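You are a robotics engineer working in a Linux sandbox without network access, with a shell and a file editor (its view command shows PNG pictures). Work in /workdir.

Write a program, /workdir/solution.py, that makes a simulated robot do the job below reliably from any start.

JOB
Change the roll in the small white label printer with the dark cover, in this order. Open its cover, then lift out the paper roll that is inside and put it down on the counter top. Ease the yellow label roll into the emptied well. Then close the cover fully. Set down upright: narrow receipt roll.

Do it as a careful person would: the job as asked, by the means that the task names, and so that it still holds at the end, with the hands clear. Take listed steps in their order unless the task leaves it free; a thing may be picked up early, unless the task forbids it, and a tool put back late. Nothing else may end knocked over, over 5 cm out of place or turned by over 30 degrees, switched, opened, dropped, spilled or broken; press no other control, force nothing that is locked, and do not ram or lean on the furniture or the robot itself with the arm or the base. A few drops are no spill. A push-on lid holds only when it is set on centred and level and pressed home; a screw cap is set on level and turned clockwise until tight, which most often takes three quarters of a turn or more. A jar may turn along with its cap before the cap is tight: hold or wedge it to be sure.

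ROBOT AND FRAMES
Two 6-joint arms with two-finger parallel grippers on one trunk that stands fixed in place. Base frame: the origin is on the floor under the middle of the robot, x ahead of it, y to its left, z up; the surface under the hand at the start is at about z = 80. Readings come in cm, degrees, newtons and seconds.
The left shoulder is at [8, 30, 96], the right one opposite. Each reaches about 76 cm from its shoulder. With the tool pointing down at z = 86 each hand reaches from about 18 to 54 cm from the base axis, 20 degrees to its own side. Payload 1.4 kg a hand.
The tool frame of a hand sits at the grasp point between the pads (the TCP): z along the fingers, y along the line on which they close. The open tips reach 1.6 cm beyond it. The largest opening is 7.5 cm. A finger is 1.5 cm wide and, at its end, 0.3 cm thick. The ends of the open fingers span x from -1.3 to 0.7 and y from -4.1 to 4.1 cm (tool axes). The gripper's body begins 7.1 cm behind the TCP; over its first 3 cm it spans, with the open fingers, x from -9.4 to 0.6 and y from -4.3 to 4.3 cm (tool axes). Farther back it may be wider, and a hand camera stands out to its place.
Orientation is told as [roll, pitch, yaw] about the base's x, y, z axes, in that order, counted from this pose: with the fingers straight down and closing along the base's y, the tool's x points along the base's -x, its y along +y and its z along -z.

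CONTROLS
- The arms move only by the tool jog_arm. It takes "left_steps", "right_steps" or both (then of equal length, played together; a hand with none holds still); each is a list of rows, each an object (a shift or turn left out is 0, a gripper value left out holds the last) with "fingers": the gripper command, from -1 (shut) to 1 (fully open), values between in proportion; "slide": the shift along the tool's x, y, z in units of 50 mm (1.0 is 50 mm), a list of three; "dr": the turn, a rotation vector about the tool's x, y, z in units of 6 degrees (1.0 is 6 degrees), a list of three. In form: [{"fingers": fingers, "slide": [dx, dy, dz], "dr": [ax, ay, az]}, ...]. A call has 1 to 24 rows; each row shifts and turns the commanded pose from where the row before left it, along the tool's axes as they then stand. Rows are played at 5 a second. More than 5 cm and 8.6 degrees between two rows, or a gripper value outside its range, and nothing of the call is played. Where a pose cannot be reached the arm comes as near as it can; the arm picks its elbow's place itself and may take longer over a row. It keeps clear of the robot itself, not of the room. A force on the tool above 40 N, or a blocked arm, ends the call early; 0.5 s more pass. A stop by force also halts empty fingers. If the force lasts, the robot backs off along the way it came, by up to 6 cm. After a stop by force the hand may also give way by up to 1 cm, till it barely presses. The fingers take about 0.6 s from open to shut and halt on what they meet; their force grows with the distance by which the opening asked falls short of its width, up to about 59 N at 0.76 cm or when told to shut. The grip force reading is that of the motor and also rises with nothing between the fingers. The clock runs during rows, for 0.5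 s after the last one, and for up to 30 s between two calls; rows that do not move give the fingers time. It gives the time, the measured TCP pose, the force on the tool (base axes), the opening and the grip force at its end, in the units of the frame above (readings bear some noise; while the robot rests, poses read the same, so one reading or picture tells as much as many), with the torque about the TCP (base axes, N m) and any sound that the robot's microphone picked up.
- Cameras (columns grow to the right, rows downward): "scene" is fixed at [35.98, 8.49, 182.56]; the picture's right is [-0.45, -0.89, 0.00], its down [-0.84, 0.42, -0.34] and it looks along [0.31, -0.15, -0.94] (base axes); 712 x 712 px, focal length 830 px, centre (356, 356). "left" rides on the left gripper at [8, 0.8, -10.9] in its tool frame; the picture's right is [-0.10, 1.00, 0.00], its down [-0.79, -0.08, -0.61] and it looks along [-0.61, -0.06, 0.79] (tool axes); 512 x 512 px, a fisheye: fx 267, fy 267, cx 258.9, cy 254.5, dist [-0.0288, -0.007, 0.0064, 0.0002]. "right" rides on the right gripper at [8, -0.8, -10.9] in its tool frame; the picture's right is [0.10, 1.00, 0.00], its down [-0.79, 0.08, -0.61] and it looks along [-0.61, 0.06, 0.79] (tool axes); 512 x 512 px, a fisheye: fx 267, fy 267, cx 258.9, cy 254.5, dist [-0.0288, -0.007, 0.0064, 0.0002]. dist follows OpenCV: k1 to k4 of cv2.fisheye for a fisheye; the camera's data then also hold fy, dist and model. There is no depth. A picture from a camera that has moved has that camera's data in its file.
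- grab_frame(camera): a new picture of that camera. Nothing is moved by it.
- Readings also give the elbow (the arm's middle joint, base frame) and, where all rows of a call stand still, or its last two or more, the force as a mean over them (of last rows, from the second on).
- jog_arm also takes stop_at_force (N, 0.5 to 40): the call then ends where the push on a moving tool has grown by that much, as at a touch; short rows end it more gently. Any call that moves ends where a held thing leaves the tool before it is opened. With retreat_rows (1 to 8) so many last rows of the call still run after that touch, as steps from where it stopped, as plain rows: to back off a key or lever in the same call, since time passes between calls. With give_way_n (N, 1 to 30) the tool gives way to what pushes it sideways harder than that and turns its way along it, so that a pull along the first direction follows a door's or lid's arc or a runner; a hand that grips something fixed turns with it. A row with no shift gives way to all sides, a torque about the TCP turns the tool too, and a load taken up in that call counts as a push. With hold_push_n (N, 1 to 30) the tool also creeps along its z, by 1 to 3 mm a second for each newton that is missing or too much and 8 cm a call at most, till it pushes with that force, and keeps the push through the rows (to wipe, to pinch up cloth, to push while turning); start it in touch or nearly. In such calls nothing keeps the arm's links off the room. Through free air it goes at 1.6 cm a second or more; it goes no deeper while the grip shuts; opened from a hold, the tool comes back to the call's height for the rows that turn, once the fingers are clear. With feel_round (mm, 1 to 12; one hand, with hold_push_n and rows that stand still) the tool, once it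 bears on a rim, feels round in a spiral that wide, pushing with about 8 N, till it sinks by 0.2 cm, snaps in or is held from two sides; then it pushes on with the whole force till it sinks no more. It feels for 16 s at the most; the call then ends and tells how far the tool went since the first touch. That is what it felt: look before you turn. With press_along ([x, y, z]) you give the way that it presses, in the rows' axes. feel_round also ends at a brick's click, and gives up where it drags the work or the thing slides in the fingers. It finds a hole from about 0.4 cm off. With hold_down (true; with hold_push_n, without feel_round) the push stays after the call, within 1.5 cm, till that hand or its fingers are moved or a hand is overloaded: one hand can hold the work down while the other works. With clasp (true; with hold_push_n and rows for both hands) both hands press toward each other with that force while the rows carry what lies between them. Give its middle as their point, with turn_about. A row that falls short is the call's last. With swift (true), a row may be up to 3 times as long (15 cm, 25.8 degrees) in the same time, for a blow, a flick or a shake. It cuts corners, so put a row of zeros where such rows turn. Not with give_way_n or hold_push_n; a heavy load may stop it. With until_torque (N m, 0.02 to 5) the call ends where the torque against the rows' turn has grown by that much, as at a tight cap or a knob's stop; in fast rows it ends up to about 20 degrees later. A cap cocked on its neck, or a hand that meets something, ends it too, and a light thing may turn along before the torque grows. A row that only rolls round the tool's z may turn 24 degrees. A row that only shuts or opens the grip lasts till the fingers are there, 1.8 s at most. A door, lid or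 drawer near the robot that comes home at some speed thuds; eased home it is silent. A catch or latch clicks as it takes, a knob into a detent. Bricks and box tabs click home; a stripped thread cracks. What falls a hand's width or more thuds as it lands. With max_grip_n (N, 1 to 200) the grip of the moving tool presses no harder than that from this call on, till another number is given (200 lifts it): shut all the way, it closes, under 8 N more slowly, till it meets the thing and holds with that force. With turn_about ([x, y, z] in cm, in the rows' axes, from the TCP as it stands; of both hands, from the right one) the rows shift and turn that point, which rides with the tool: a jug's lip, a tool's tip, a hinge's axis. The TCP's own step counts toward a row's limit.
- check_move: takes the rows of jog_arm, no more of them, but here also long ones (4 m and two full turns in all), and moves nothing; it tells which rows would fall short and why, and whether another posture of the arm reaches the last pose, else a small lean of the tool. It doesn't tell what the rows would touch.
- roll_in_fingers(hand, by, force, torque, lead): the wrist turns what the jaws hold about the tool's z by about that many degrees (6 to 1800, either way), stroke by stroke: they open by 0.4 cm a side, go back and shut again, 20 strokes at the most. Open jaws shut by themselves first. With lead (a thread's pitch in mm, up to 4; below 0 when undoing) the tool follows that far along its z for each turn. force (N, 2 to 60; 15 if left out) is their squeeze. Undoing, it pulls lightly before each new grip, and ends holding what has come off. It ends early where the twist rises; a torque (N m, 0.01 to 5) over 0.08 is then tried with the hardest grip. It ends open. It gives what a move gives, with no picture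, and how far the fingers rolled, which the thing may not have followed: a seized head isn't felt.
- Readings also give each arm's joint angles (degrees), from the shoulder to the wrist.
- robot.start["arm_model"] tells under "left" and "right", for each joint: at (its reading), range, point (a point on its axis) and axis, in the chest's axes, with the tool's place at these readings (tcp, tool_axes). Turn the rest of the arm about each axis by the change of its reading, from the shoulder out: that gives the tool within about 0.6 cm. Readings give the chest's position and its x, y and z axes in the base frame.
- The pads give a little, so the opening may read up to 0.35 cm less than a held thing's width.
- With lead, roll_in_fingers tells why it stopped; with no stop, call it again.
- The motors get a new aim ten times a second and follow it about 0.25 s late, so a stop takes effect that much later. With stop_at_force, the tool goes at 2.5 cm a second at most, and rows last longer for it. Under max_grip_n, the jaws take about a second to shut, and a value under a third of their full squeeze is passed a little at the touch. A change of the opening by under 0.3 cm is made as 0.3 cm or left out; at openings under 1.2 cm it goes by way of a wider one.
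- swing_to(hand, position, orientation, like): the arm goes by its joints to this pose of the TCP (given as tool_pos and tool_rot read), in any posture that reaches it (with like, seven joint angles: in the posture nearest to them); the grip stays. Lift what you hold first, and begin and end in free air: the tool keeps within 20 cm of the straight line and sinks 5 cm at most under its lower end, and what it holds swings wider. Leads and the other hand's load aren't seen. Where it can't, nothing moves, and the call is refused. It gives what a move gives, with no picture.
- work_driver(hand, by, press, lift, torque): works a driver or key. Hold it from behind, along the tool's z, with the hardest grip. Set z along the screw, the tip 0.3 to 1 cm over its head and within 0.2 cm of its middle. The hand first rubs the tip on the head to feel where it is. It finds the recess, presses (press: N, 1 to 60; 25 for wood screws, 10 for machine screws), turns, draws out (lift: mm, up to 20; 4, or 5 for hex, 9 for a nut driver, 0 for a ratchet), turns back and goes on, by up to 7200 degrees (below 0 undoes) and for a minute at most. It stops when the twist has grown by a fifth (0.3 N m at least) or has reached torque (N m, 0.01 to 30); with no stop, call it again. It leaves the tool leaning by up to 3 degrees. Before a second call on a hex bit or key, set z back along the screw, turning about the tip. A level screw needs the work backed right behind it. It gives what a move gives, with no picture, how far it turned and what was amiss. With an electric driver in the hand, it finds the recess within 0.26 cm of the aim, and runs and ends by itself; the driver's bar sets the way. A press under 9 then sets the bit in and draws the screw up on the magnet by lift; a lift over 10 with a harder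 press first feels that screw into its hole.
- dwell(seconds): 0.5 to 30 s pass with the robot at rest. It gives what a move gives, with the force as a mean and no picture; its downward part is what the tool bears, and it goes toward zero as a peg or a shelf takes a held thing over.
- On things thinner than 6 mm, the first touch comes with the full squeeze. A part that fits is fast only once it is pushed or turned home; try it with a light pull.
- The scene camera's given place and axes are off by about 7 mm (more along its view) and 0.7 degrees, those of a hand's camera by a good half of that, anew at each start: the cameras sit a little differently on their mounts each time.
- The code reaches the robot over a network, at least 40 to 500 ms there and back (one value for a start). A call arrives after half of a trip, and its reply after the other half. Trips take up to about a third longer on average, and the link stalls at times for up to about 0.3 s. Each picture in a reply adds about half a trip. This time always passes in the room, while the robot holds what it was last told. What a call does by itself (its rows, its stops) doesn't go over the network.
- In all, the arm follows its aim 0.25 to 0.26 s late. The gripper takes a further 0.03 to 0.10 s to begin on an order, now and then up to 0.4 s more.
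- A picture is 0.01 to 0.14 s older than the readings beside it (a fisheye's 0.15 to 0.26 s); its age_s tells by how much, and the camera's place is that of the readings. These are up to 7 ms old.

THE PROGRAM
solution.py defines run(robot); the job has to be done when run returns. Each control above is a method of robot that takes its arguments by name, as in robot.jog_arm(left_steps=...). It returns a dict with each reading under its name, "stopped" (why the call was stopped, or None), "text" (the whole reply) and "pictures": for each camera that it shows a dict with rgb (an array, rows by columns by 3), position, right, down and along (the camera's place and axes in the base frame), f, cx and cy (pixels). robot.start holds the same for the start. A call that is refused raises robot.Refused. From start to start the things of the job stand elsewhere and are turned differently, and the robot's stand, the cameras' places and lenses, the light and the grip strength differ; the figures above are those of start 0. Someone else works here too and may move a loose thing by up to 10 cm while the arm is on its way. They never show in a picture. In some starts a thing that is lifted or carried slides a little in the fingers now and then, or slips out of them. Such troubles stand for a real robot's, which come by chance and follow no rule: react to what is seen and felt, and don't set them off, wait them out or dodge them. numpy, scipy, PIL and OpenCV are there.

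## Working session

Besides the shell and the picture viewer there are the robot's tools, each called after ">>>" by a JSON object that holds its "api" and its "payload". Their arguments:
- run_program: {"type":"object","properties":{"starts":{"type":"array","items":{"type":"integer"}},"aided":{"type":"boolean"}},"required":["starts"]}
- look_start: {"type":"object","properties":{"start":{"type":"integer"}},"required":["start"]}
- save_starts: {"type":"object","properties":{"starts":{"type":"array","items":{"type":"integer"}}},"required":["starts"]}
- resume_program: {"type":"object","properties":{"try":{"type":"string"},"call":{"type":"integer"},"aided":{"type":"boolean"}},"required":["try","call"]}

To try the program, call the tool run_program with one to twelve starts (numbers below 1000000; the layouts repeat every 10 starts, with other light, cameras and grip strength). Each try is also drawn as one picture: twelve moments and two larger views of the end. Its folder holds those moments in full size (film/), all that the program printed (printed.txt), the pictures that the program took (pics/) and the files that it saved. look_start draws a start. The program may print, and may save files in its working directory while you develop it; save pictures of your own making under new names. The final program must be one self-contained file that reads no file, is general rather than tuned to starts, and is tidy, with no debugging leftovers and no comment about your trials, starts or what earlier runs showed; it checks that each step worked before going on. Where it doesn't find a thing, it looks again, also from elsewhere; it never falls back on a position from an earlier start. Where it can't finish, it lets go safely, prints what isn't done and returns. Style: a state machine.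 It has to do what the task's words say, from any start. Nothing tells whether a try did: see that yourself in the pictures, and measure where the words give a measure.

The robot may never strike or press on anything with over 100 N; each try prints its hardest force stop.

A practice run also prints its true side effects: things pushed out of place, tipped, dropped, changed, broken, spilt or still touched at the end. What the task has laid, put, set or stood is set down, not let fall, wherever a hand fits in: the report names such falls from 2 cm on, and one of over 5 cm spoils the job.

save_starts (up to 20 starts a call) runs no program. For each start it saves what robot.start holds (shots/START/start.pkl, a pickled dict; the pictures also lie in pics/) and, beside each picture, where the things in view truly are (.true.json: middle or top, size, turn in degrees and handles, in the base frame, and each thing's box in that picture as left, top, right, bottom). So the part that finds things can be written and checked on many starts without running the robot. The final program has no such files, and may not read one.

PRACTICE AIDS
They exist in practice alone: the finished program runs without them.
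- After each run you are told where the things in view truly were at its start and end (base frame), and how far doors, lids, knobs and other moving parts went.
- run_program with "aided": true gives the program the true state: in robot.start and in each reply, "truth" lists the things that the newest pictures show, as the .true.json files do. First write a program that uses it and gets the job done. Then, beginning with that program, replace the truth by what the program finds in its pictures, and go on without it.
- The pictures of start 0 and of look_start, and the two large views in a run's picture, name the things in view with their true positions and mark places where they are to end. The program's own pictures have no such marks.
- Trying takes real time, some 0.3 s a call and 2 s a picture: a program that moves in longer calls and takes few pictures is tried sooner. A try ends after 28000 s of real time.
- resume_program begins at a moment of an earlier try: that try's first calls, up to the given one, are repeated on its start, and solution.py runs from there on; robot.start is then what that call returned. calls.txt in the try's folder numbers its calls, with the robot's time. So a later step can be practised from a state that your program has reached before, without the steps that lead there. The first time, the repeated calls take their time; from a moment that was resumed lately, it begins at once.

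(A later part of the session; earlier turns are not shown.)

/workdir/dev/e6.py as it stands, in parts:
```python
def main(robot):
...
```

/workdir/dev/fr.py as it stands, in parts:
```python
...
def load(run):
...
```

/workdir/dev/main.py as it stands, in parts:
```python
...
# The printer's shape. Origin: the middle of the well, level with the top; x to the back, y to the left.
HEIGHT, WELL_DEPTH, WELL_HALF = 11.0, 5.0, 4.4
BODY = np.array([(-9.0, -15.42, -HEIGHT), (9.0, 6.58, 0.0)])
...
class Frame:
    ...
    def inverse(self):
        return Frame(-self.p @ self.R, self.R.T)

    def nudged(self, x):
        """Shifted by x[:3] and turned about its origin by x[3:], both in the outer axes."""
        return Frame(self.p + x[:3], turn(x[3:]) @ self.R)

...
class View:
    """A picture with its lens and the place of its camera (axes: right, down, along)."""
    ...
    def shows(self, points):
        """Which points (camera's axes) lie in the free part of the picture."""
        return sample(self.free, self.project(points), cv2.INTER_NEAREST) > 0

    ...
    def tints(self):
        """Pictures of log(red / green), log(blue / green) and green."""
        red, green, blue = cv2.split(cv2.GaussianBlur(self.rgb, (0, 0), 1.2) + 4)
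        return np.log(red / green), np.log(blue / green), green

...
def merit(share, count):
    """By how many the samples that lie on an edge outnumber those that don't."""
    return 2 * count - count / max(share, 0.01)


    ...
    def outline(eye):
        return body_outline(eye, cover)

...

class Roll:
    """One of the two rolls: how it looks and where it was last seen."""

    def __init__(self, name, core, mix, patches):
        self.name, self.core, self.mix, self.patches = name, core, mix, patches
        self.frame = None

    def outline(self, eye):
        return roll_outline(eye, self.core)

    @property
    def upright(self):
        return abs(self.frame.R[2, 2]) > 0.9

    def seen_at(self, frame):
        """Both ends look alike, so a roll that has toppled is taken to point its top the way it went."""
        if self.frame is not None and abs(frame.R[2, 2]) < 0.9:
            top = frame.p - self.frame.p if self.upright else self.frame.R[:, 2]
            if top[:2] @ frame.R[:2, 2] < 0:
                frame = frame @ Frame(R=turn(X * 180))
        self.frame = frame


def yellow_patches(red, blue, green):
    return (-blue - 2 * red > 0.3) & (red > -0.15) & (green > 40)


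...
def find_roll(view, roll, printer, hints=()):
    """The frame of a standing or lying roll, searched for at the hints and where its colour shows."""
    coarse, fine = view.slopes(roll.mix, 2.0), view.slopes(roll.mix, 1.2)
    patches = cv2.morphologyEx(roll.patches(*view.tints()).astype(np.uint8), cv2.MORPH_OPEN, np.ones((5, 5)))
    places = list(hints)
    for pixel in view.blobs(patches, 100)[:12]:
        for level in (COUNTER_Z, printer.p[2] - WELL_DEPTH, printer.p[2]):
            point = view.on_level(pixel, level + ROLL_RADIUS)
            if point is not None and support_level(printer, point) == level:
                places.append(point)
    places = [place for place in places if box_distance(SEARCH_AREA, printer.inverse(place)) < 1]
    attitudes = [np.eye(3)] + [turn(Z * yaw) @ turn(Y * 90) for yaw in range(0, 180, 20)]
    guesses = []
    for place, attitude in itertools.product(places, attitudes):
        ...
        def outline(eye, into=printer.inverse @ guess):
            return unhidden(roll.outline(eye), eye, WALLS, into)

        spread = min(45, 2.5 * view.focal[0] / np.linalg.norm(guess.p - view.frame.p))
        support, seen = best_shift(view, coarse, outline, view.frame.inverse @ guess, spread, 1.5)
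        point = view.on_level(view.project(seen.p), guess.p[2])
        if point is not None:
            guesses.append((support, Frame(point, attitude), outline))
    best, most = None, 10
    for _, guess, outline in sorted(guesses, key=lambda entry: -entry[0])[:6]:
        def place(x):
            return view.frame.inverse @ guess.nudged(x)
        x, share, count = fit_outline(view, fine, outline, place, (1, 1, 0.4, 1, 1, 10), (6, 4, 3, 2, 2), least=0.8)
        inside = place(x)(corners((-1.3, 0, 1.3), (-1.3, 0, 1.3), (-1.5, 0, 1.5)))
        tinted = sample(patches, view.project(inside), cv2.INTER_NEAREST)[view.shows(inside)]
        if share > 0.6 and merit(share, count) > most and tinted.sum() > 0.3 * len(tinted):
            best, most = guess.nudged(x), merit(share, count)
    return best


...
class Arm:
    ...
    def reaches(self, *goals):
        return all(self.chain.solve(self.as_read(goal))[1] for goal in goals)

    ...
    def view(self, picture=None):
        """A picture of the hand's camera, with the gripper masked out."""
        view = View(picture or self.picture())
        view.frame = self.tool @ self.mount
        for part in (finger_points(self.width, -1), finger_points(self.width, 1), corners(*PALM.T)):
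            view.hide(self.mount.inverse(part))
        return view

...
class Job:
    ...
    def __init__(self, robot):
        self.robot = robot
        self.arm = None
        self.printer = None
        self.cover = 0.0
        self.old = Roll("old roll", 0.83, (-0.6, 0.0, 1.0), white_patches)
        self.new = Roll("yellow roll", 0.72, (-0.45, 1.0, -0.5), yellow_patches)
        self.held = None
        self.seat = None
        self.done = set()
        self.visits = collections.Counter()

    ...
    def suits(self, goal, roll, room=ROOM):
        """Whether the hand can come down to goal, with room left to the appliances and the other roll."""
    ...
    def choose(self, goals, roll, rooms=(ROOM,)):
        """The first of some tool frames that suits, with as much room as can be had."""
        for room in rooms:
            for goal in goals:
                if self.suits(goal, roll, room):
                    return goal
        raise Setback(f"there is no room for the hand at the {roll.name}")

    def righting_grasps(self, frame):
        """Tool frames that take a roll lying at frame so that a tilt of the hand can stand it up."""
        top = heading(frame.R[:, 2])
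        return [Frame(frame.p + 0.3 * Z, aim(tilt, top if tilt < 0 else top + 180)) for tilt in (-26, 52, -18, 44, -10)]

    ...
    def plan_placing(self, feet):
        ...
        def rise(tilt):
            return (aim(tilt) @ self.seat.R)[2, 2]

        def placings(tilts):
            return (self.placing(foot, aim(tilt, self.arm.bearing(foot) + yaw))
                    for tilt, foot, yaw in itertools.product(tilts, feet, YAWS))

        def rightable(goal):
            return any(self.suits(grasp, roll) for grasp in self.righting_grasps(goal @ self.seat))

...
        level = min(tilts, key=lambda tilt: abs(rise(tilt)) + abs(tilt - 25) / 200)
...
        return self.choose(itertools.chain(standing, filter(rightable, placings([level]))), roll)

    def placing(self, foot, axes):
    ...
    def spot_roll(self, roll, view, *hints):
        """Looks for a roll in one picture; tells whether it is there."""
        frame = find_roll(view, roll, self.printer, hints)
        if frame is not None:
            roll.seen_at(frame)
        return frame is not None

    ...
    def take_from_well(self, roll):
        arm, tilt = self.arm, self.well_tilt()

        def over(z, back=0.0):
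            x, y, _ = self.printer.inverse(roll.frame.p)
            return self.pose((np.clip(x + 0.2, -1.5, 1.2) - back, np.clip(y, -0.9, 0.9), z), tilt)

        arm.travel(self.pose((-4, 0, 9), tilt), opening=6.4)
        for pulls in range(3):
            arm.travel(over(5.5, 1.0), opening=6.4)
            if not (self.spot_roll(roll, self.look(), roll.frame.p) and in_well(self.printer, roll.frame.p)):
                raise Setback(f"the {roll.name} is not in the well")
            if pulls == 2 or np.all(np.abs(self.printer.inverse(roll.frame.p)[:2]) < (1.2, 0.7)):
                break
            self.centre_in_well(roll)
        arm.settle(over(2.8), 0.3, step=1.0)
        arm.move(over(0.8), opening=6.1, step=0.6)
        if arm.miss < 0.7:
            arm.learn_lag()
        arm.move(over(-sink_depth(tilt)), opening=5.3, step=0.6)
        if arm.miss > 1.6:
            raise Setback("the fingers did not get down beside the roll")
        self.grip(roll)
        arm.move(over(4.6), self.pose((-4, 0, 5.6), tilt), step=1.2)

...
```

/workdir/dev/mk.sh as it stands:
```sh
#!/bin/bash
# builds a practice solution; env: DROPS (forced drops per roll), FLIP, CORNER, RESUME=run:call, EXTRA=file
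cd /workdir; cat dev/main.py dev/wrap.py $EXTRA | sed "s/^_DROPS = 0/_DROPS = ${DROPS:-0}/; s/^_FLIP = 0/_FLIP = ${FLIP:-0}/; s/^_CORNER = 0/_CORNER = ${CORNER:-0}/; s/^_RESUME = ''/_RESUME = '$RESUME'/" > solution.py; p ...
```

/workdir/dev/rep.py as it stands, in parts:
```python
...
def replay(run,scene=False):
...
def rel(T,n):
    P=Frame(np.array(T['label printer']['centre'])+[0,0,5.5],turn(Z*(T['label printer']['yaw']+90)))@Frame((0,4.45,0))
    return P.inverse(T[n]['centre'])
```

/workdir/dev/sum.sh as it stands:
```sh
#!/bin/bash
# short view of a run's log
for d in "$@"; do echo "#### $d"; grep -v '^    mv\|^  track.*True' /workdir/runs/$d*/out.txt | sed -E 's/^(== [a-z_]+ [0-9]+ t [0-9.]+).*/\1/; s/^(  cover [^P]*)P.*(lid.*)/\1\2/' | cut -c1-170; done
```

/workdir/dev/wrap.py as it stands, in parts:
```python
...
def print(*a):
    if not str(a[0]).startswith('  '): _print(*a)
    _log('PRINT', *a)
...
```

```bash
cd /workdir; dev/sum.sh 032_start40 | sed -n 8,40p; dev/sum.sh 032_start62 | sed -n 8,40p;  dev/sum.sh 032_start49 | sed -n 8,90p
```

```text
== take_roll 31 t 48.9
  spot 33 old roll hand True 1.00/16 [0.1 0.0 -2.7] up true [0.0 -0.0 -2.8] tilt 0
  spot 36 old roll hand True 0.95/36 [0.0 0.0 -2.7] up true [0.0 -0.0 -2.8] tilt 0
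== stand_roll 42 t 67.8
  spot 44 yellow roll scene False 0.41/19 true [-28.6 -7.6 -8.8] tilt 0
  choose 45 [-16.9 10.1 -8.0] tilt 50 yaw 29
DROP old roll [-14.8 2.9 3.8]
PRINT stand_roll: the move was cut short (injected drop)
== recover 46 t 74.4
PRINT recover: the old roll is not in the fingers
== recover 46 t 74.4
== survey 48 t 77.8
  cover 83.7 0.74/52 lid 83.7
== take_roll 53 t 83.7
  spot 55 old roll hand True 0.96/44 [-19.4 0.4 -9.0] LYING 179 true [-19.4 0.4 -9.0] tilt 90
  choose 56 [-19.4 0.4 -8.7] tilt 52 yaw -1
  spot 59 old roll hand True 0.90/54 [-19.2 0.3 -9.1] LYING 179 true [-19.4 0.4 -9.0] tilt 90
  spot 61 old roll hand False 0.83/50 true [-19.4 0.4 -9.0] tilt 90
PRINT take_roll: the old roll is not where it was
== recover 61 t 92.9
== survey 62 t 96.6
  cover 83.5 0.59/41 lid 83.7
== take_roll 67 t 102.4
  spot 69 old roll hand True 1.00/60 [-19.4 0.4 -9.0] LYING 179 true [-19.4 0.4 -9.0] tilt 90
  choose 70 [-19.4 0.4 -8.7] tilt 52 yaw -1
  spot 73 old roll hand True 0.92/55 [-19.2 0.3 -9.1] LYING 179 true [-19.4 0.4 -9.0] tilt 90
  spot 75 old roll hand False 0.82/49 true [-19.4 0.4 -9.0] tilt 90
PRINT take_roll: the old roll is not where it was
== recover 75 t 111.8
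== survey 76 t 115.5
  cover 83.6 0.69/48 lid 83.7
== take_roll 81 t 121.2
  spot 83 old roll hand True 1.00/60 [-19.4 0.4 -9.0] LYING 179 true [-19.4 0.4 -9.0] tilt 90
== take_roll 32 t 50.5
  spot 34 old roll hand True 1.00/32 [0.1 0.0 -2.7] up true [0.0 0.1 -2.8] tilt 0
  spot 37 old roll hand True 1.00/36 [0.1 0.0 -2.7] up true [0.0 0.1 -2.8] tilt 0
DROP old roll [-4.2 -0.4 5.3]
PRINT take_roll: the move was cut short (injected drop)
== recover 42 t 70.2
PRINT recover: the old roll is not in the fingers
== recover 42 t 70.2
== survey 44 t 73.0
  cover 82.5 0.57/40 lid 82.7
== take_roll 52 t 87.7
  spot 54 old roll hand True 1.00/17 [-1.5 0.1 -2.9] LYING 0 true [-1.6 0.1 -3.0] tilt 90
  spot 57 old roll hand True 1.00/16 [-1.6 0.1 -2.9] LYING 0 true [-1.6 0.1 -3.0] tilt 90
  centred true [-1.6 0.1 -3.0] tilt 90
  spot 66 old roll hand True 1.00/15 [-1.7 0.1 -2.9] LYING 0 true [-1.6 0.1 -3.0] tilt 90
  centred true [-1.6 0.1 -3.0] tilt 90
  spot 75 old roll hand True 1.00/17 [-1.6 0.1 -2.9] LYING 0 true [-1.6 0.1 -3.0] tilt 90
== stand_roll 82 t 136.2
  spot 84 yellow roll scene True 0.90/54 [-29.3 -5.6 -8.8] up true [-29.2 -5.8 -8.8] tilt 0
PRINT stand_roll: there is no room for the hand at the old roll
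== recover 101 t 138.6
== stand_roll 102 t 157.0
  spot 103 yellow roll scene True 0.93/56 [-29.3 -5.6 -8.8] up true [-29.2 -5.8 -8.8] tilt 0
PRINT stand_roll: there is no room for the hand at the old roll
== recover 120 t 157.0
== stand_roll 121 t 175.8
  spot 122 yellow roll scene True 0.92/55 [-29.3 -5.6 -8.8] up true [-29.2 -5.8 -8.8] tilt 0
PRINT stand_roll: there is no room for the hand at the old roll
== recover 139 t 175.8
== stand_roll 140 t 195.3
  spot 141 yellow roll scene True 0.90/54 [-29.3 -5.6 -8.8] up true [-29.2 -5.8 -8.8] tilt 0
PRINT stand_roll: there is no room for the hand at the old roll
== recover 158 t 195.3
== take_roll 31 t 50.4
  spot 33 old roll hand True 0.97/32 [-1.9 -2.2 -2.8] up true [-2.1 -2.2 -2.8] tilt 0
  spot 36 old roll hand True 1.00/32 [-2.0 -2.2 -2.7] up true [-2.1 -2.2 -2.8] tilt 0
  centred true [0.0 -0.3 -2.8] tilt 0
  spot 43 old roll hand True 1.00/28 [-0.0 -0.4 -2.7] up true [0.0 -0.3 -2.8] tilt 0
== stand_roll 48 t 81.2
DROP old roll [-6.6 -0.2 6.3]
PRINT stand_roll: the move was cut short (injected drop)
== recover 49 t 85.2
PRINT recover: the old roll is not in the fingers
== recover 49 t 85.2
== survey 51 t 88.5
  cover 83.0 0.59/41 lid 83.2
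== take_roll 56 t 95.1
  spot 58 old roll hand True 1.00/17 [-1.7 0.1 -3.0] LYING -3 true [-1.8 0.1 -3.0] tilt 90
  spot 61 old roll hand True 1.00/17 [-1.7 0.1 -2.9] LYING -3 true [-1.8 0.1 -3.0] tilt 90
  centred true [-2.1 0.1 -3.0] tilt 90
  spot 70 old roll hand True 1.00/16 [-2.0 0.1 -2.9] LYING -3 true [-2.1 0.1 -3.0] tilt 90
  centred true [-2.4 0.1 -3.0] tilt 90
  spot 77 old roll hand True 1.00/16 [-2.4 0.1 -2.9] LYING -1 true [-2.4 0.1 -3.0] tilt 90
== stand_roll 82 t 141.1
  spot 84 yellow roll scene True 0.93/56 [-15.4 6.3 -8.9] up true [-15.6 6.4 -8.8] tilt 0
  choose 89 [-23.2 24.8 -7.4] tilt 50 yaw -253
  seat 91 [1.6 -0.0 0.3] 141 -> None 0.65/39 None true [-22.8 23.8 -5.7] tilt 85
  track 91 False 0.00/0 [-0.5 0.6 0.4 2.4 -0.7 -0.0]
  choose 96 [-23.2 24.8 -7.4] tilt 50 yaw -253
  track 102 False 0.00/0 [-0.5 0.6 0.4 2.4 -0.7 -0.0]
  spot 102 old roll hand True 0.98/59 [-22.8 24.4 -8.9] LYING 106 true [-22.9 24.1 -9.0] tilt 90
== take_roll 102 t 162.2
  track 104 False 1.00/15 [-0.5 0.6 0.4 2.4 -0.7 -0.0]
  spot 104 old roll hand True 0.93/43 [-22.6 24.2 -9.0] LYING 108 true [-22.9 24.1 -9.0] tilt 90
  choose 105 [-22.6 24.2 -8.7] tilt -10 yaw -252
  track 108 False 0.00/0 [-0.5 0.6 0.4 2.4 -0.7 -0.0]
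  spot 108 old roll hand True 0.97/58 [-22.9 24.0 -8.4] LYING 107 true [-22.9 24.1 -9.0] tilt 90
  track 110 False 0.00/0 [-0.5 0.6 0.4 2.4 -0.7 -0.0]
  spot 110 old roll hand True 0.98/45 [-23.0 24.0 -8.2] LYING 107 true [-22.9 24.1 -9.0] tilt 90
== stand_roll 114 t 183.3
  spot 115 yellow roll scene True 0.93/56 [-15.4 6.3 -8.9] up true [-15.6 6.4 -8.8] tilt 0
  choose 116 [-20.1 25.9 -8.0] tilt 54 yaw 41
  seat 118 [-0.1 -0.0 0.1] 80 -> None 0.28/13 None true [-20.5 25.9 -5.3] tilt 22
  track 118 False 0.00/0 [-0.5 0.6 0.4 2.4 -0.7 -0.0]
  choose 119 [-20.1 25.9 -8.0] tilt 54 yaw 41
  track 125 False 0.00/0 [-0.5 0.6 0.4 2.4 -0.7 -0.0]
  spot 125 old roll hand True 0.95/57 [-20.2 25.9 -8.5] up true [-20.5 25.7 -8.8] tilt 0
== take_roll 125 t 198.2
  spot 127 yellow roll hand True 0.80/48 [-15.5 6.5 -8.8] up true [-15.6 6.4 -8.8] tilt 0
  choose 128 [-15.4 6.5 -7.7] tilt 50 yaw 16
  spot 131 yellow roll hand True 0.83/50 [-15.4 6.6 -8.8] up true [-15.6 6.4 -8.8] tilt 0
  spot 133 yellow roll hand True 0.92/55 [-15.3 6.6 -8.7] up true [-15.6 6.4 -8.8] tilt 0
== load_roll 136 t 216.7
  seat 137 [1.3 -0.0 0.8] 50 -> [1.3 -0.0 0.7] 50 0.87/40 [-15.9 6.5 -6.2] true [-16.0 6.4 -6.3] tilt 1
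DROP yellow roll [-12.3 0.1 6.5]
PRINT load_roll: the move was cut short (injected drop)
== recover 138 t 222.2
PRINT recover: the yellow roll is not in the fingers
== recover 138 t 222.2
== survey 140 t 225.3
  cover 83.1 0.61/43 lid 83.2
== take_roll 145 t 231.6
  spot 147 yellow roll hand True 0.96/44 [-19.7 0.9 -9.0] LYING -166 true [-19.7 0.9 -9.0] tilt 90
  choose 148 [-19.7 0.9 -8.7] tilt 52 yaw 14
  spot 151 yellow roll hand True 0.82/49 [-19.4 1.0 -9.2] LYING -166 true [-19.7 0.9 -9.0] tilt 90
  spot 153 yellow roll hand True 0.75/45 [-19.5 0.9 -9.1] LYING -166 true [-19.7 0.9 -9.0] tilt 90
== load_roll 156 t 249.2
  seat 157 [0.1 0.0 -0.0] 142 -> None 0.68/41 None true [-19.9 0.8 -6.1] tilt 89
== stand_roll 157 t 249.2
  spot 158 old roll scene True 0.88/53 [-20.4 25.8 -8.9] up true [-20.5 25.7 -8.8] tilt 0
  choose 159 [-20.0 6.1 -8.5] tilt -30 yaw -253
  seat 161 [0.1 0.0 -0.0] 142 -> None 0.63/38 None true [-20.0 5.9 -5.9] tilt 10
  choose 162 [-20.0 6.1 -8.5] tilt -30 yaw -253
  spot 168 yellow roll hand False 0.53/16 true [-19.8 6.2 -8.8] tilt 0
PRINT stand_roll: the yellow roll is not where it was put
== recover 168 t 264.9
== survey 169 t 267.8
  cover 83.0 0.57/40 lid 83.2
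== take_roll 174 t 276.5
  spot 176 yellow roll hand True 0.78/47 [-19.7 6.2 -8.8] up true [-19.8 6.2 -8.8] tilt 0
  choose 177 [-19.6 6.2 -7.6] tilt 50 yaw 17
  spot 180 yellow roll hand True 0.82/49 [-19.6 6.2 -8.8] up true [-19.8 6.2 -8.8] tilt 0
  spot 182 yellow roll hand True 0.93/56 [-19.5 6.2 -8.8] up true [-19.8 6.2 -8.8] tilt 0
== load_roll 185 t 294.2
  seat 186 [1.1 0.0 0.5] 50 -> [1.1 -0.0 0.4] 49 0.83/35 [-20.0 6.0 -6.1] true [-20.2 5.9 -6.1] tilt 1
  seat 188 [1.1 -0.0 0.4] 49 -> [1.2 -0.0 0.4] 49 0.83/35 [-4.9 -0.1 5.9] true [-4.9 0.2 5.9] tilt 1
```

View /workdir/runs/032_start47/film.png

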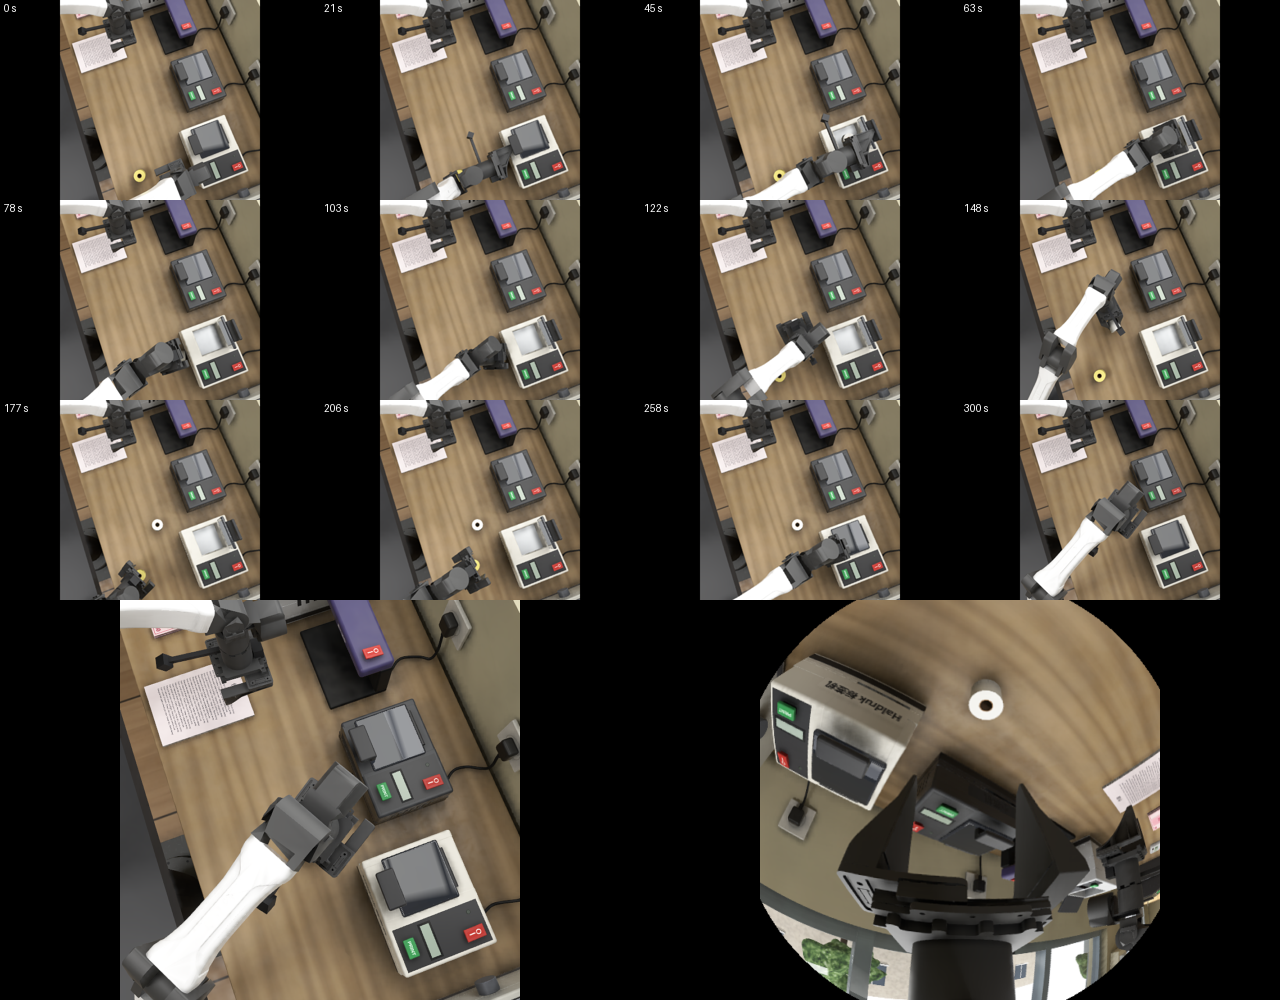

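```bash
cd /workdir/dev; cat > t21.py <<'EOF'
from rep import *
for f in sorted(glob.glob('../runs/0[123]*/rec.pkl')):
    try: st,calls=pickle.load(open(f,'rb'))
    except Exception as e: continue
    prev=st
    for i,(n,k,r) in enumerate(calls):
        if n=='jog_arm':
            s=str(r.get('stopped'))
            if 'left the tool' in s or 'injected' in s:
                a,b=np.array(prev['right_tool_pos']),np.array(r['right_tool_pos'])
                T={}
                for _,_,q in calls[i:i+9]:
                    for t in q.get('truth',[]): T[t['name']]=t
                W,Yy=T.get('narrow receipt roll'),T.get('yellow label roll')
                T0={}
                for _,_,q in calls[:i]:
                    for t in q.get('truth',[]): T0[t['name']]=t
                t=max([x for x in (W,Yy) if x and x['name'] in T0],key=lambda x:np.linalg.norm(np.array(x['centre'])-T0[x['name']]['centre']),default=None)
                if t: print(f[8:19],'REAL' if 'left' in s else 'inj ',s[:18],t['name'][:6],'from',a,'stop',b,'land-stop',(np.array(t['centre'])-b)[:2],'z',t['centre'][2],'tilt',t.get('tilt'),'yaw',t.get('yaw'),[x for x in t if x not in('name','centre','tilt','yaw','size','box')][:3] if 0 else '')
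            prev=r
print(t)
st,calls=pickle.load(open('../runs/032_start62/rec.pkl','rb'))
for n,k,r in calls[84:101:3]:
    if n=='check_move': print(np.array(k['right_steps'][0]['slide'])*5,np.array(k['right_steps'][0]['dr'])*6,r['text'][:400])
EOF
python3 t21.py
```

```text
017_start6/ REAL stopped in row 12  narrow from [ 63.7 -19.7  89. ] stop [ 59.2 -20.7  95.3] land-stop [2.4 0.7] z 88.2 tilt 0 yaw 101.0 
018_start7/ REAL stopped in row 5 ( yellow from [ 32.5 -23.4  87.7] stop [ 32.8 -23.4  96. ] land-stop [ 1.1 -0.7] z 82.2 tilt 0 yaw 27.0 
019_start10 inj  injected drop narrow from [ 53.  -15.7  97. ] stop [47.5 -5.3 87.5] land-stop [-3.  -4.6] z 82.0 tilt 90 yaw 142.0 
019_start10 REAL stopped in row 6 ( narrow from [44.2 -9.6 84.4] stop [44.9 -7.9 89. ] land-stop [ 0.2 -0.5] z 82.0 tilt 90 yaw 140.0 
019_start11 inj  injected drop narrow from [ 47.1 -20.6  98.1] stop [ 42.8 -11.9  93.1] land-stop [-0.4 -5.4] z 82.2 tilt 0 yaw 95.0 
019_start11 inj  injected drop yellow from [ 57.1 -20.8  99.3] stop [ 62.6 -20.3  97. ] land-stop [-1.9 -0.2] z 88.2 tilt 0 yaw 148.0 
019_start13 inj  injected drop narrow from [ 62.4 -20.5  89. ] stop [ 58.3 -20.7  96.1] land-stop [ 1.4 -0.3] z 88.2 tilt 0 yaw 90.0 
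019_start13 inj  injected drop yellow from [ 40.4 -19.   85.8] stop [ 47.7 -20.2  96.8] land-stop [-0.9  4.5] z 82.0 tilt 90 yaw -44.0 
021_start14 REAL stopped in row 6 ( yellow from [ 43.5 -10.4  84.6] stop [ 45.1 -12.1  94. ] land-stop [-2.9  3.1] z 82.2 tilt 0 yaw -76.0 
022_start21 REAL stopped in row 7 ( narrow from [ 61.6 -20.7  91.4] stop [ 61.4 -20.9  96.3] land-stop [-0.4 -0.1] z 88.2 tilt 0 yaw 89.0 
030_start32 REAL stopped in row 6 ( yellow from [ 42.9 -15.6  84.4] stop [ 42.8 -15.8  87.2] land-stop [-0.4 -0.5] z 82.2 tilt 0 yaw -128.0 
030_start32 REAL stopped in row 6 ( yellow from [ 42.3 -15.9  87.1] stop [ 45.7 -14.7  96. ] land-stop [-4.6 -2.4] z 82.2 tilt 0 yaw -128.0 
031_start40 inj  injected drop narrow from [ 53.  -15.5  97.1] stop [51.1 -8.9 93.1] land-stop [-3.6 -5.8] z 82.0 tilt 90 yaw 122.0 
031_start40 REAL stopped in row 5 ( narrow from [49.  -4.6 84.5] stop [46.6 -4.9 88.5] land-stop [ 1.4 -0.2] z 82.0 tilt 90 yaw 22.0 
031_start41 inj  injected drop narrow from [ 62.1 -20.3  91.1] stop [ 61.7 -20.4  96.8] land-stop [-0.1 -0.1] z 88.2 tilt 0 yaw 90.0 
031_start41 REAL stopped in row 10  narrow from [ 61.6 -20.4  91. ] stop [ 59.6 -20.8  97.5] land-stop [ 1.5 -0.2] z 88.2 tilt 0 yaw 90.0 
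031_start41 inj  injected drop yellow from [ 44.2 -31.4  87.7] stop [ 44.1 -31.5  95.7] land-stop [-0.5 -0. ] z 82.2 tilt 0 yaw 145.0 
031_start41 REAL stopped in row 4 ( yellow from [ 43.1 -31.5  87.9] stop [ 43.  -31.5  95.9] land-stop [0.1 0.1] z 82.2 tilt 0 yaw 152.0 
031_start41 REAL stopped in row 6 ( yellow from [ 43.  -31.4  85.1] stop [ 43.  -31.3  88.2] land-stop [-0.2  0. ] z 82.2 tilt 0 yaw 157.0 
031_start41 REAL stopped in row 4 ( yellow from [ 42.4 -31.3  87.9] stop [ 42.3 -31.3  94.4] land-stop [1.7 0.3] z 82.2 tilt 0 yaw 137.0 
031_start43 inj  injected drop narrow from [ 62.4 -20.6  89.1] stop [ 60.2 -20.9  95.5] land-stop [0.9 0.3] z 88.2 tilt 0 yaw 93.0 
031_start43 inj  injected drop yellow from [ 40.6 -19.1  86. ] stop [ 46.  -20.1  96.5] land-stop [0.4 1.2] z 82.0 tilt 90 yaw -84.0 
031_start44 inj  injected drop narrow from [ 48.3 -16.4  95.3] stop [ 47.4 -12.2  94.3] land-stop [-2.8 -3.6] z 82.2 tilt 0 yaw 89.0 
031_start45 inj  injected drop narrow from [ 53.  -15.9  96.8] stop [ 49.6 -10.9  92.4] land-stop [ 0.6 -4.9] z 82.2 tilt 0 yaw 90.0 
031_start45 REAL stopped in row 12  narrow from [ 50.  -15.6  86.6] stop [47.4 -7.1 88.1] land-stop [-0.6 -0.7] z 82.2 tilt 0 yaw 95.0 
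031_start45 inj  injected drop yellow from [ 43.2 -28.   86.4] stop [ 47.1 -22.7  95.8] land-stop [-3.9 -3.5] z 82.2 tilt 0 yaw 31.0 
031_start62 inj  injected drop narrow from [ 71.9 -10.5  90.2] stop [ 67.7 -10.7  96.7] land-stop [ 2.7 -0.5] z 88.2 tilt 0 yaw 84.0 
031_start62 inj  injected drop yellow from [ 42.8 -15.9  87.1] stop [ 55.5 -10.6  98.3] land-stop [1. 0.] z 82.0 tilt 90 yaw -68.0 
032_start40 inj  injected drop narrow from [ 53.1 -15.9  97. ] stop [ 52.3 -12.6  95. ] land-stop [-4.7 -2.6] z 82.0 tilt 90 yaw 89.0 
032_start44 inj  injected drop narrow from [ 62.8 -16.   87.8] stop [ 59.6 -16.3  94.3] land-stop [0.8 0.1] z 88.2 tilt 0 yaw 90.0 
032_start44 inj  injected drop yellow from [ 43.5 -10.4  84.6] stop [ 45.7 -12.8  95. ] land-stop [-2.9  2.4] z 82.2 tilt 0 yaw -73.0 
032_start46 inj  injected drop narrow from [ 48.2 -21.   96.2] stop [ 43.7 -14.2  90.4] land-stop [ 0.7 -3.6] z 82.2 tilt 0 yaw 97.0 
032_start46 inj  injected drop yellow from [ 45.4 -36.9  85.7] stop [ 58.1 -20.7  98.2] land-stop [-3.3  0.4] z 93.2 tilt 0 yaw -117.0 
032_start47 inj  injected drop narrow from [ 57.8 -20.6  97.5] stop [ 47.5 -20.8  98.2] land-stop [ 2.4 -2. ] z 82.0 tilt 90 yaw 72.0 
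032_start49 inj  injected drop narrow from [ 58.  -25.6  95.8] stop [ 55.6 -25.8  96.8] land-stop [4.6 0.3] z 88.0 tilt 90 yaw 87.0 
032_start49 inj  injected drop yellow from [ 46.6 -18.9  85.8] stop [ 50.  -25.2  97. ] land-stop [-7.7  0.5] z 82.0 tilt 90 yaw -76.0 
032_start62 inj  injected drop narrow from [ 72.4 -10.4  91.5] stop [ 67.7 -10.8  97.3] land-stop [2.7 0.3] z 88.0 tilt 90 yaw 89.0 
{'name': 'narrow receipt roll', 'centre': [70.4, -10.5, 88.0], 'size': [4.4, 4.4, 4.5], 'yaw': 89.0, 'tilt': 90, 'foot_top_z': [85.2, 90.9]}
[17.3  6.1  0. ] [ -41.9   44.2 -119.5] every row is in reach
[17.4  4.1 -0. ] [ -33.3   49.7 -121.6] every row is in reach
[15.8  0.1  2.5] [24.1 65.5 67. ] every row is in reach
[15.9 -1.9  2.4] [ -31.2   54.1 -114.2] every row is in reach
[15.9 -3.9  2.4] [20.9 71.  73.8] every row is in reach
[15.9 -7.9  2.3] [ -36.4   52.3 -104.2] every row is in reach
```

```bash
cd /workdir/dev; cat > t22.py <<'EOF'
from rep import *
ims=[]
for run,ns in (('032_start40',(59,61)),('032_start49',(168,))):
  st,calls=pickle.load(open(f'../runs/{run}/rec.pkl','rb'))
  for n in ns:
    pic=calls[n-1][2]['pictures']['right'];v=View(pic)
    fn=white_patches if '40' in run else yellow_patches
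    m=fn(*v.tints())
    ims.append(np.vstack([pic['rgb'][:,:,::-1],np.dstack([m*255]*3).astype('u1')]))
cv2.imwrite('/tmp/a.png',np.hstack(ims))
EOF
python3 t22.py
```

```text
(no output)
```

View /tmp/a.png

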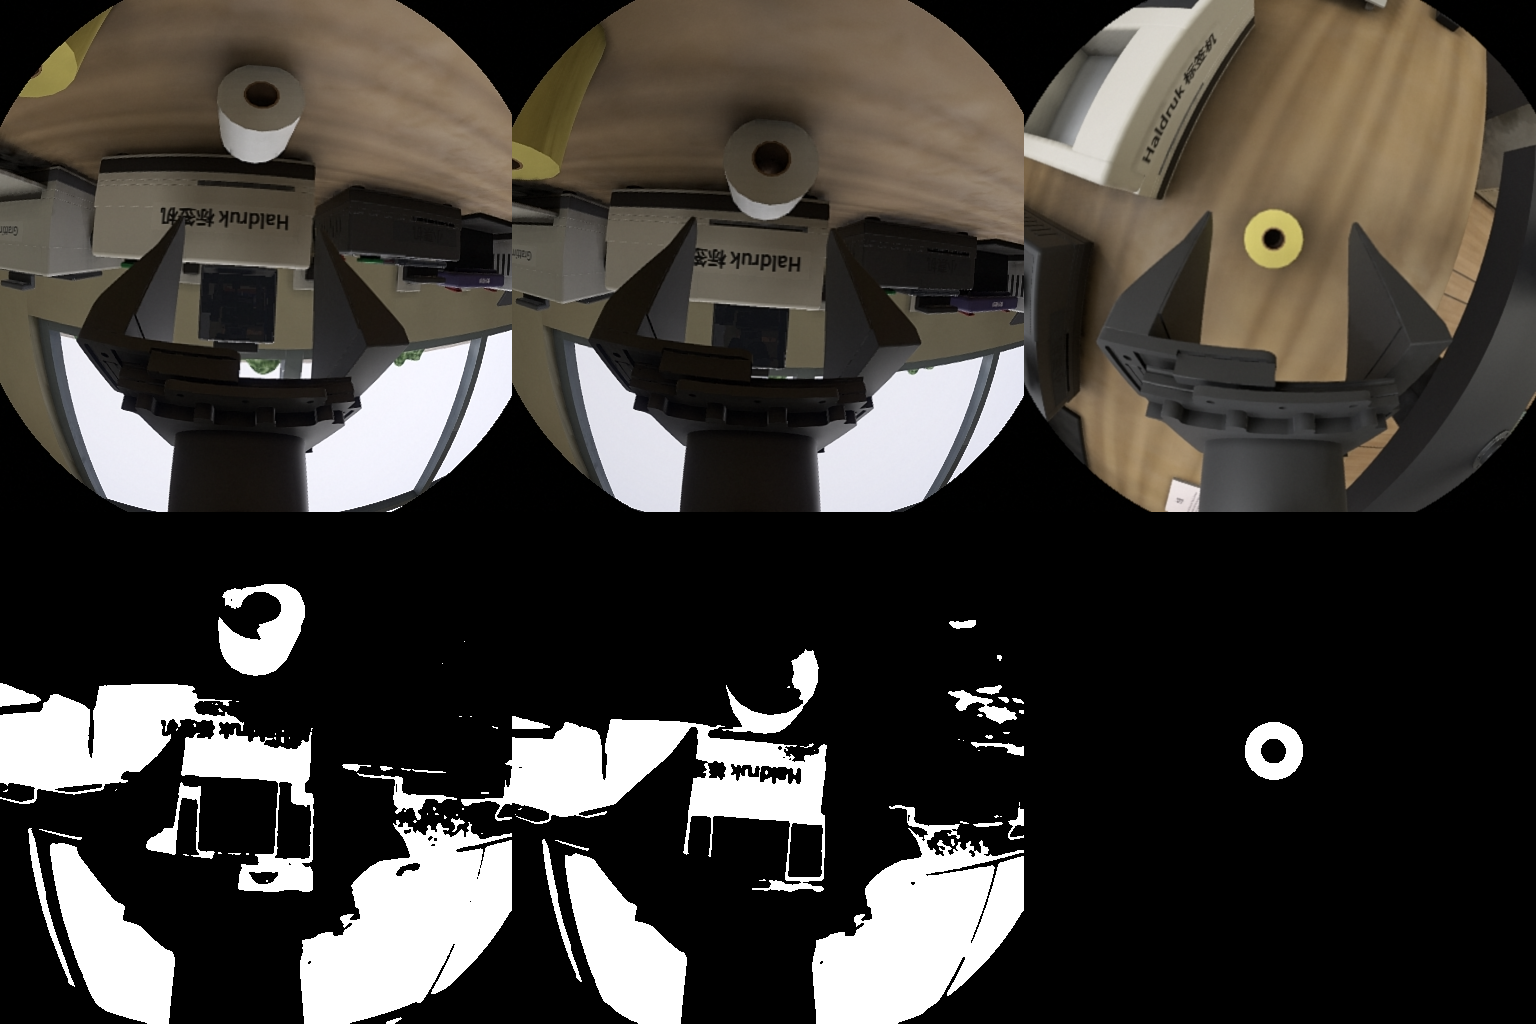

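```bash
cd /workdir; python3 - <<'EOF'
s=open('dev/main.py').read()
def rep(a,b):
    global s
    assert s.count(a)==1,(s.count(a),a)
    s=s.replace(a,b)
rep('''        if share > 0.6 and merit(share, count) > most and tinted.sum() > 0.3 * len(tinted):
''','''        if merit(share, count) > most and (merit(share, count) > 32 or tinted.sum() > 0.3 * len(tinted)):
''')
rep('''    best, most = None, 10
''','''    best, most = None, 10
''')
rep('''    def seen_at(self, frame):
        """Both ends look alike, so a roll that has toppled is taken to point its top the way it went."""
        if self.frame is not None and abs(frame.R[2, 2]) < 0.9:
            top = frame.p - self.frame.p if self.upright else self.frame.R[:, 2]
''','''    def seen_at(self, frame, printer):
        """Both ends look alike, so a roll that has toppled is taken to point its top away from the printer's rim."""
        if self.frame is not None and abs(frame.R[2, 2]) < 0.9:
            rim = printer((FRONT_RIM, printer.inverse(self.frame.p)[1], 0))
            top = frame.p - rim if self.upright else self.frame.R[:, 2]
''')
rep('roll.seen_at(frame)','roll.seen_at(frame, self.printer)')
rep('HEIGHT, WELL_DEPTH, WELL_HALF = 11.0, 5.0, 4.4','HEIGHT, WELL_DEPTH, WELL_HALF, FRONT_RIM = 11.0, 5.0, 4.4, -7.0')
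rep('''            return any(self.suits(grasp, roll) for grasp in self.righting_grasps(goal @ self.seat))

        tilts = sorted(range(-30, 55, 2), key=rise, reverse=True)
        level = min(tilts, key=lambda tilt: abs(rise(tilt)) + abs(tilt - 25) / 200)
        standing = placings([tilt for tilt in tilts if rise(tilt) > 0.82][::3])
        return self.choose(itertools.chain(standing, filter(rightable, placings([level]))), roll)
''','''            grasps = self.righting_grasps(goal @ self.seat)
            return self.arm.reaches(goal) and any(self.suits(grasp, roll) for grasp in grasps)

        tilts = range(-30, 55, 2)
        standing = sorted((tilt for tilt in tilts if rise(tilt) > 0.82), key=rise, reverse=True)
        lying = sorted(tilts, key=lambda tilt: abs(rise(tilt)) + abs(tilt - 25) / 200)
        goals = placings(standing[::3]), filter(rightable, placings(lying[:1])), placings(lying[::4])
        return self.choose(itertools.chain(*goals), roll)
''')
rep('''            if pulls == 2 or np.all(np.abs(self.printer.inverse(roll.frame.p)[:2]) < (1.2, 0.7)):
                break
''','''            x, y, _ = np.abs(self.printer.inverse(roll.frame.p))
            if pulls == 2 or y < 0.7 and (x < 1.2 or not roll.upright):
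                break
''')
open('dev/main.py','w').write(s)
EOF
sed -n '/^def find_roll/,/^def refit/p' dev/main.py | tail -16; sed -n 1,60p dev/t12.py
```

```text
        point = view.on_level(view.project(seen.p), guess.p[2])
        if point is not None:
            guesses.append((support, Frame(point, attitude), outline))
    best, most = None, 10
    for _, guess, outline in sorted(guesses, key=lambda entry: -entry[0])[:6]:
        def place(x):
            return view.frame.inverse @ guess.nudged(x)
        x, share, count = fit_outline(view, fine, outline, place, (1, 1, 0.4, 1, 1, 10), (6, 4, 3, 2, 2), least=0.8)
        inside = place(x)(corners((-1.3, 0, 1.3), (-1.3, 0, 1.3), (-1.5, 0, 1.5)))
        tinted = sample(patches, view.project(inside), cv2.INTER_NEAREST)[view.shows(inside)]
        if merit(share, count) > most and (merit(share, count) > 32 or tinted.sum() > 0.3 * len(tinted)):
            best, most = guess.nudged(x), merit(share, count)
    return best


def refit_held_roll(view, roll, mount, seat):
from rep import *
for run in sys.argv[1:]:
  for i,j,pic,T,ok in replay(run):
        a0=T['label printer lid']['now']
        if np.linalg.norm(j.printer.inverse(j.arm.tool.p)-(-10,-7,11))>1.5 and not 6<a0<20: continue
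        v=j.arm.view(pic);j.track(v,cover_known=False)
        seen=v.frame.inverse@j.printer;fine=v.slopes(GREY);coarse=v.slopes(GREY,1.5)
        o=[]
        for a in ((0,2.4) if a0<4 else ()):
            x,sh,c=fit_outline(v,fine,lambda eye:cover_outline(eye,a),lambda x:seen@cover_frame(a+x[0]),(6,),(4,3,2));o+=['%.1f %.2f'%(a+x[0],sh)]
        print(run,i,a0,'%.1f'%j.measure_cover(),o,np.array([best_shift(v,coarse,lambda eye:cover_outline(eye,a),seen@cover_frame(a),0)[0] for a in range(int(a0)-3,int(a0)+6)]))
```

```bash
cd /workdir; python3 - <<'EOF'
s=open('dev/main.py').read()
a='''        if merit(share, count) > most and (merit(share, count) > 32 or tinted.sum() > 0.3 * len(tinted)):
            best, most = guess.nudged(x), merit(share, count)
'''
b='''        score = merit(share, count)
        if share > 0.6 and score > most and (score > 32 or tinted.sum() > 0.3 * len(tinted)):
            best, most = guess.nudged(x), score
'''
assert a in s
open('dev/main.py','w').write(s.replace(a,b))
EOF
cd dev; cat > t23.py <<'EOF'
from rep import *
_f=main.fit_outline;L=[]
def f(*a,**k):
    r=_f(*a,**k);L.append(r);return r
main.fit_outline=f
for run in sys.argv[1:]:
  bad=n=0;top=0
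  for i,j,pic,T,ok in replay(run):
    v=j.arm.view(pic)
    for roll,name in ((j.old,'yellow label roll'),(j.new,'narrow receipt roll')):
        if name not in T: continue
        p=j.printer(rel(T,name));q=v.frame.inverse(p)
        if abs(p[2]-82.2)>.4 and abs(p[2]-88.2)>.4 or np.linalg.norm(q)>30 or not v.shows(q[None])[0]: continue
        L.clear();roll2=Roll(roll.name,roll.core,roll.mix,lambda r,b,g:r>99)
        fr=find_roll(v,roll2,j.printer,[p]);n+=1
        top=max([top]+[merit(*r[1:]) for r in L])
        if fr is not None: bad+=1;print(run,i,roll.name,j.printer.inverse(fr.p),rel(T,name))
  print(run,n,bad,'top merit',round(top))
EOF
(python3 t23.py 032_start40 032_start44 032_start46 030_start30 > /tmp/a.txt 2>&1 &); python3 t23.py 032_start49 030_start31 030_start32 030_start38 030_start42; sleep 5; cat /tmp/a.txt
```

```text
032_start49 49 0 top merit 29
030_start31 20 0 top merit 28
030_start32 22 0 top merit 30
030_start38 21 0 top merit 30
030_start42 20 0 top merit 29
032_start40 55 yellow roll [-19.4   0.4  -9.1] [-19.4   0.4  -9. ]
032_start40 69 yellow roll [-19.3   0.4  -9.1] [-19.4   0.4  -9. ]
032_start40 83 yellow roll [-19.3   0.4  -9. ] [-19.4   0.4  -9. ]
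032_start40 97 yellow roll [-19.3   0.4  -9.1] [-19.4   0.4  -9. ]
032_start40 111 yellow roll [-19.4   0.4  -9. ] [-19.4   0.4  -9. ]
032_start40 125 yellow roll [-19.3   0.4  -9. ] [-19.4   0.4  -9. ]
032_start40 139 yellow roll [-19.3   0.4  -9.1] [-19.4   0.4  -9. ]
032_start40 35 7 top merit 44
032_start44 27 0 top merit 29
032_start46 51 yellow roll [-17.4   2.8  -8.9] [-17.6   2.8  -8.8]
032_start46 20 1 top merit 33
030_start30 13 0 top merit 26
```

```bash
cd /workdir; python3 - <<'EOF'
s=open('dev/main.py').read()
def rep(a,b):
    global s
    assert s.count(a)==1,(s.count(a),a)
    s=s.replace(a,b)
rep('''        if share > 0.6 and score > most and (score > 32 or tinted.sum() > 0.3 * len(tinted)):
''','''        if share > 0.6 and score > most and (tinted.sum() > 0.3 * len(tinted) or roll.white and score > 32):
''')
rep('''    """The frame of a standing or lying roll, searched for at the hints and where its colour shows."""
''','''    """The frame of a standing or lying roll, searched for at the hints and where its colour shows.

    In the shade white paper takes on the counter's colour, so for that a very clear outline will do."""
''')
a=s.index('class Roll:'); b=s.index('    def outline(self, eye):\n        return roll_outline')
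s=s[:a]+'''class Roll:
    """One of the two rolls: how it looks and where it was last seen."""

    def __init__(self, name, white):
        self.name, self.white = name, white
        self.core = 0.83 if white else 0.72
        self.mix = (-0.6, 0.0, 1.0) if white else (-0.45, 1.0, -0.5)  # in which it is brighter than the counter
        self.frame = None

    def patches(self, view):
        """Where a picture has the roll's colour."""
        red, blue, green = view.tints()
        hue = (red - blue < 0.27) & (green > 70) if self.white else (-blue - 2 * red > 0.3) & (green > 40)
        return cv2.morphologyEx((hue & (red > -0.15)).astype(np.uint8), cv2.MORPH_OPEN, np.ones((5, 5)))

'''+s[b:]
a=s.index('def yellow_patches'); b=s.index('def find_roll')
s=s[:a]+s[b:]
rep('''    patches = cv2.morphologyEx(roll.patches(*view.tints()).astype(np.uint8), cv2.MORPH_OPEN, np.ones((5, 5)))
    places = list(hints)
''','''    patches, places = roll.patches(view), list(hints)
''')
rep('''        self.old = Roll("old roll", 0.83, (-0.6, 0.0, 1.0), white_patches)
        self.new = Roll("yellow roll", 0.72, (-0.45, 1.0, -0.5), yellow_patches)
''','''        self.old, self.new = Roll("old roll", white=True), Roll("yellow roll", white=False)
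''')
open('dev/main.py','w').write(s)
EOF
DROPS=1 dev/mk.sh; grep -n "patches" dev/main.py
```

```text
351:        """Middle pixels of the patches of a mask, largest first."""
473:    def patches(self, view):
501:    patches, places = roll.patches(view), list(hints)
502:    for pixel in view.blobs(patches, 100)[:12]:
527:        tinted = sample(patches, view.project(inside), cv2.INTER_NEAREST)[view.shows(inside)]
904:        patches = spots[:, None] + corners(np.linspace(-6, 4, 6), np.linspace(-6, 6, 7), (0,))
907:            tints = sample(np.dstack(view.tints()[:2]), view.project(view.frame.inverse(patches)))
```

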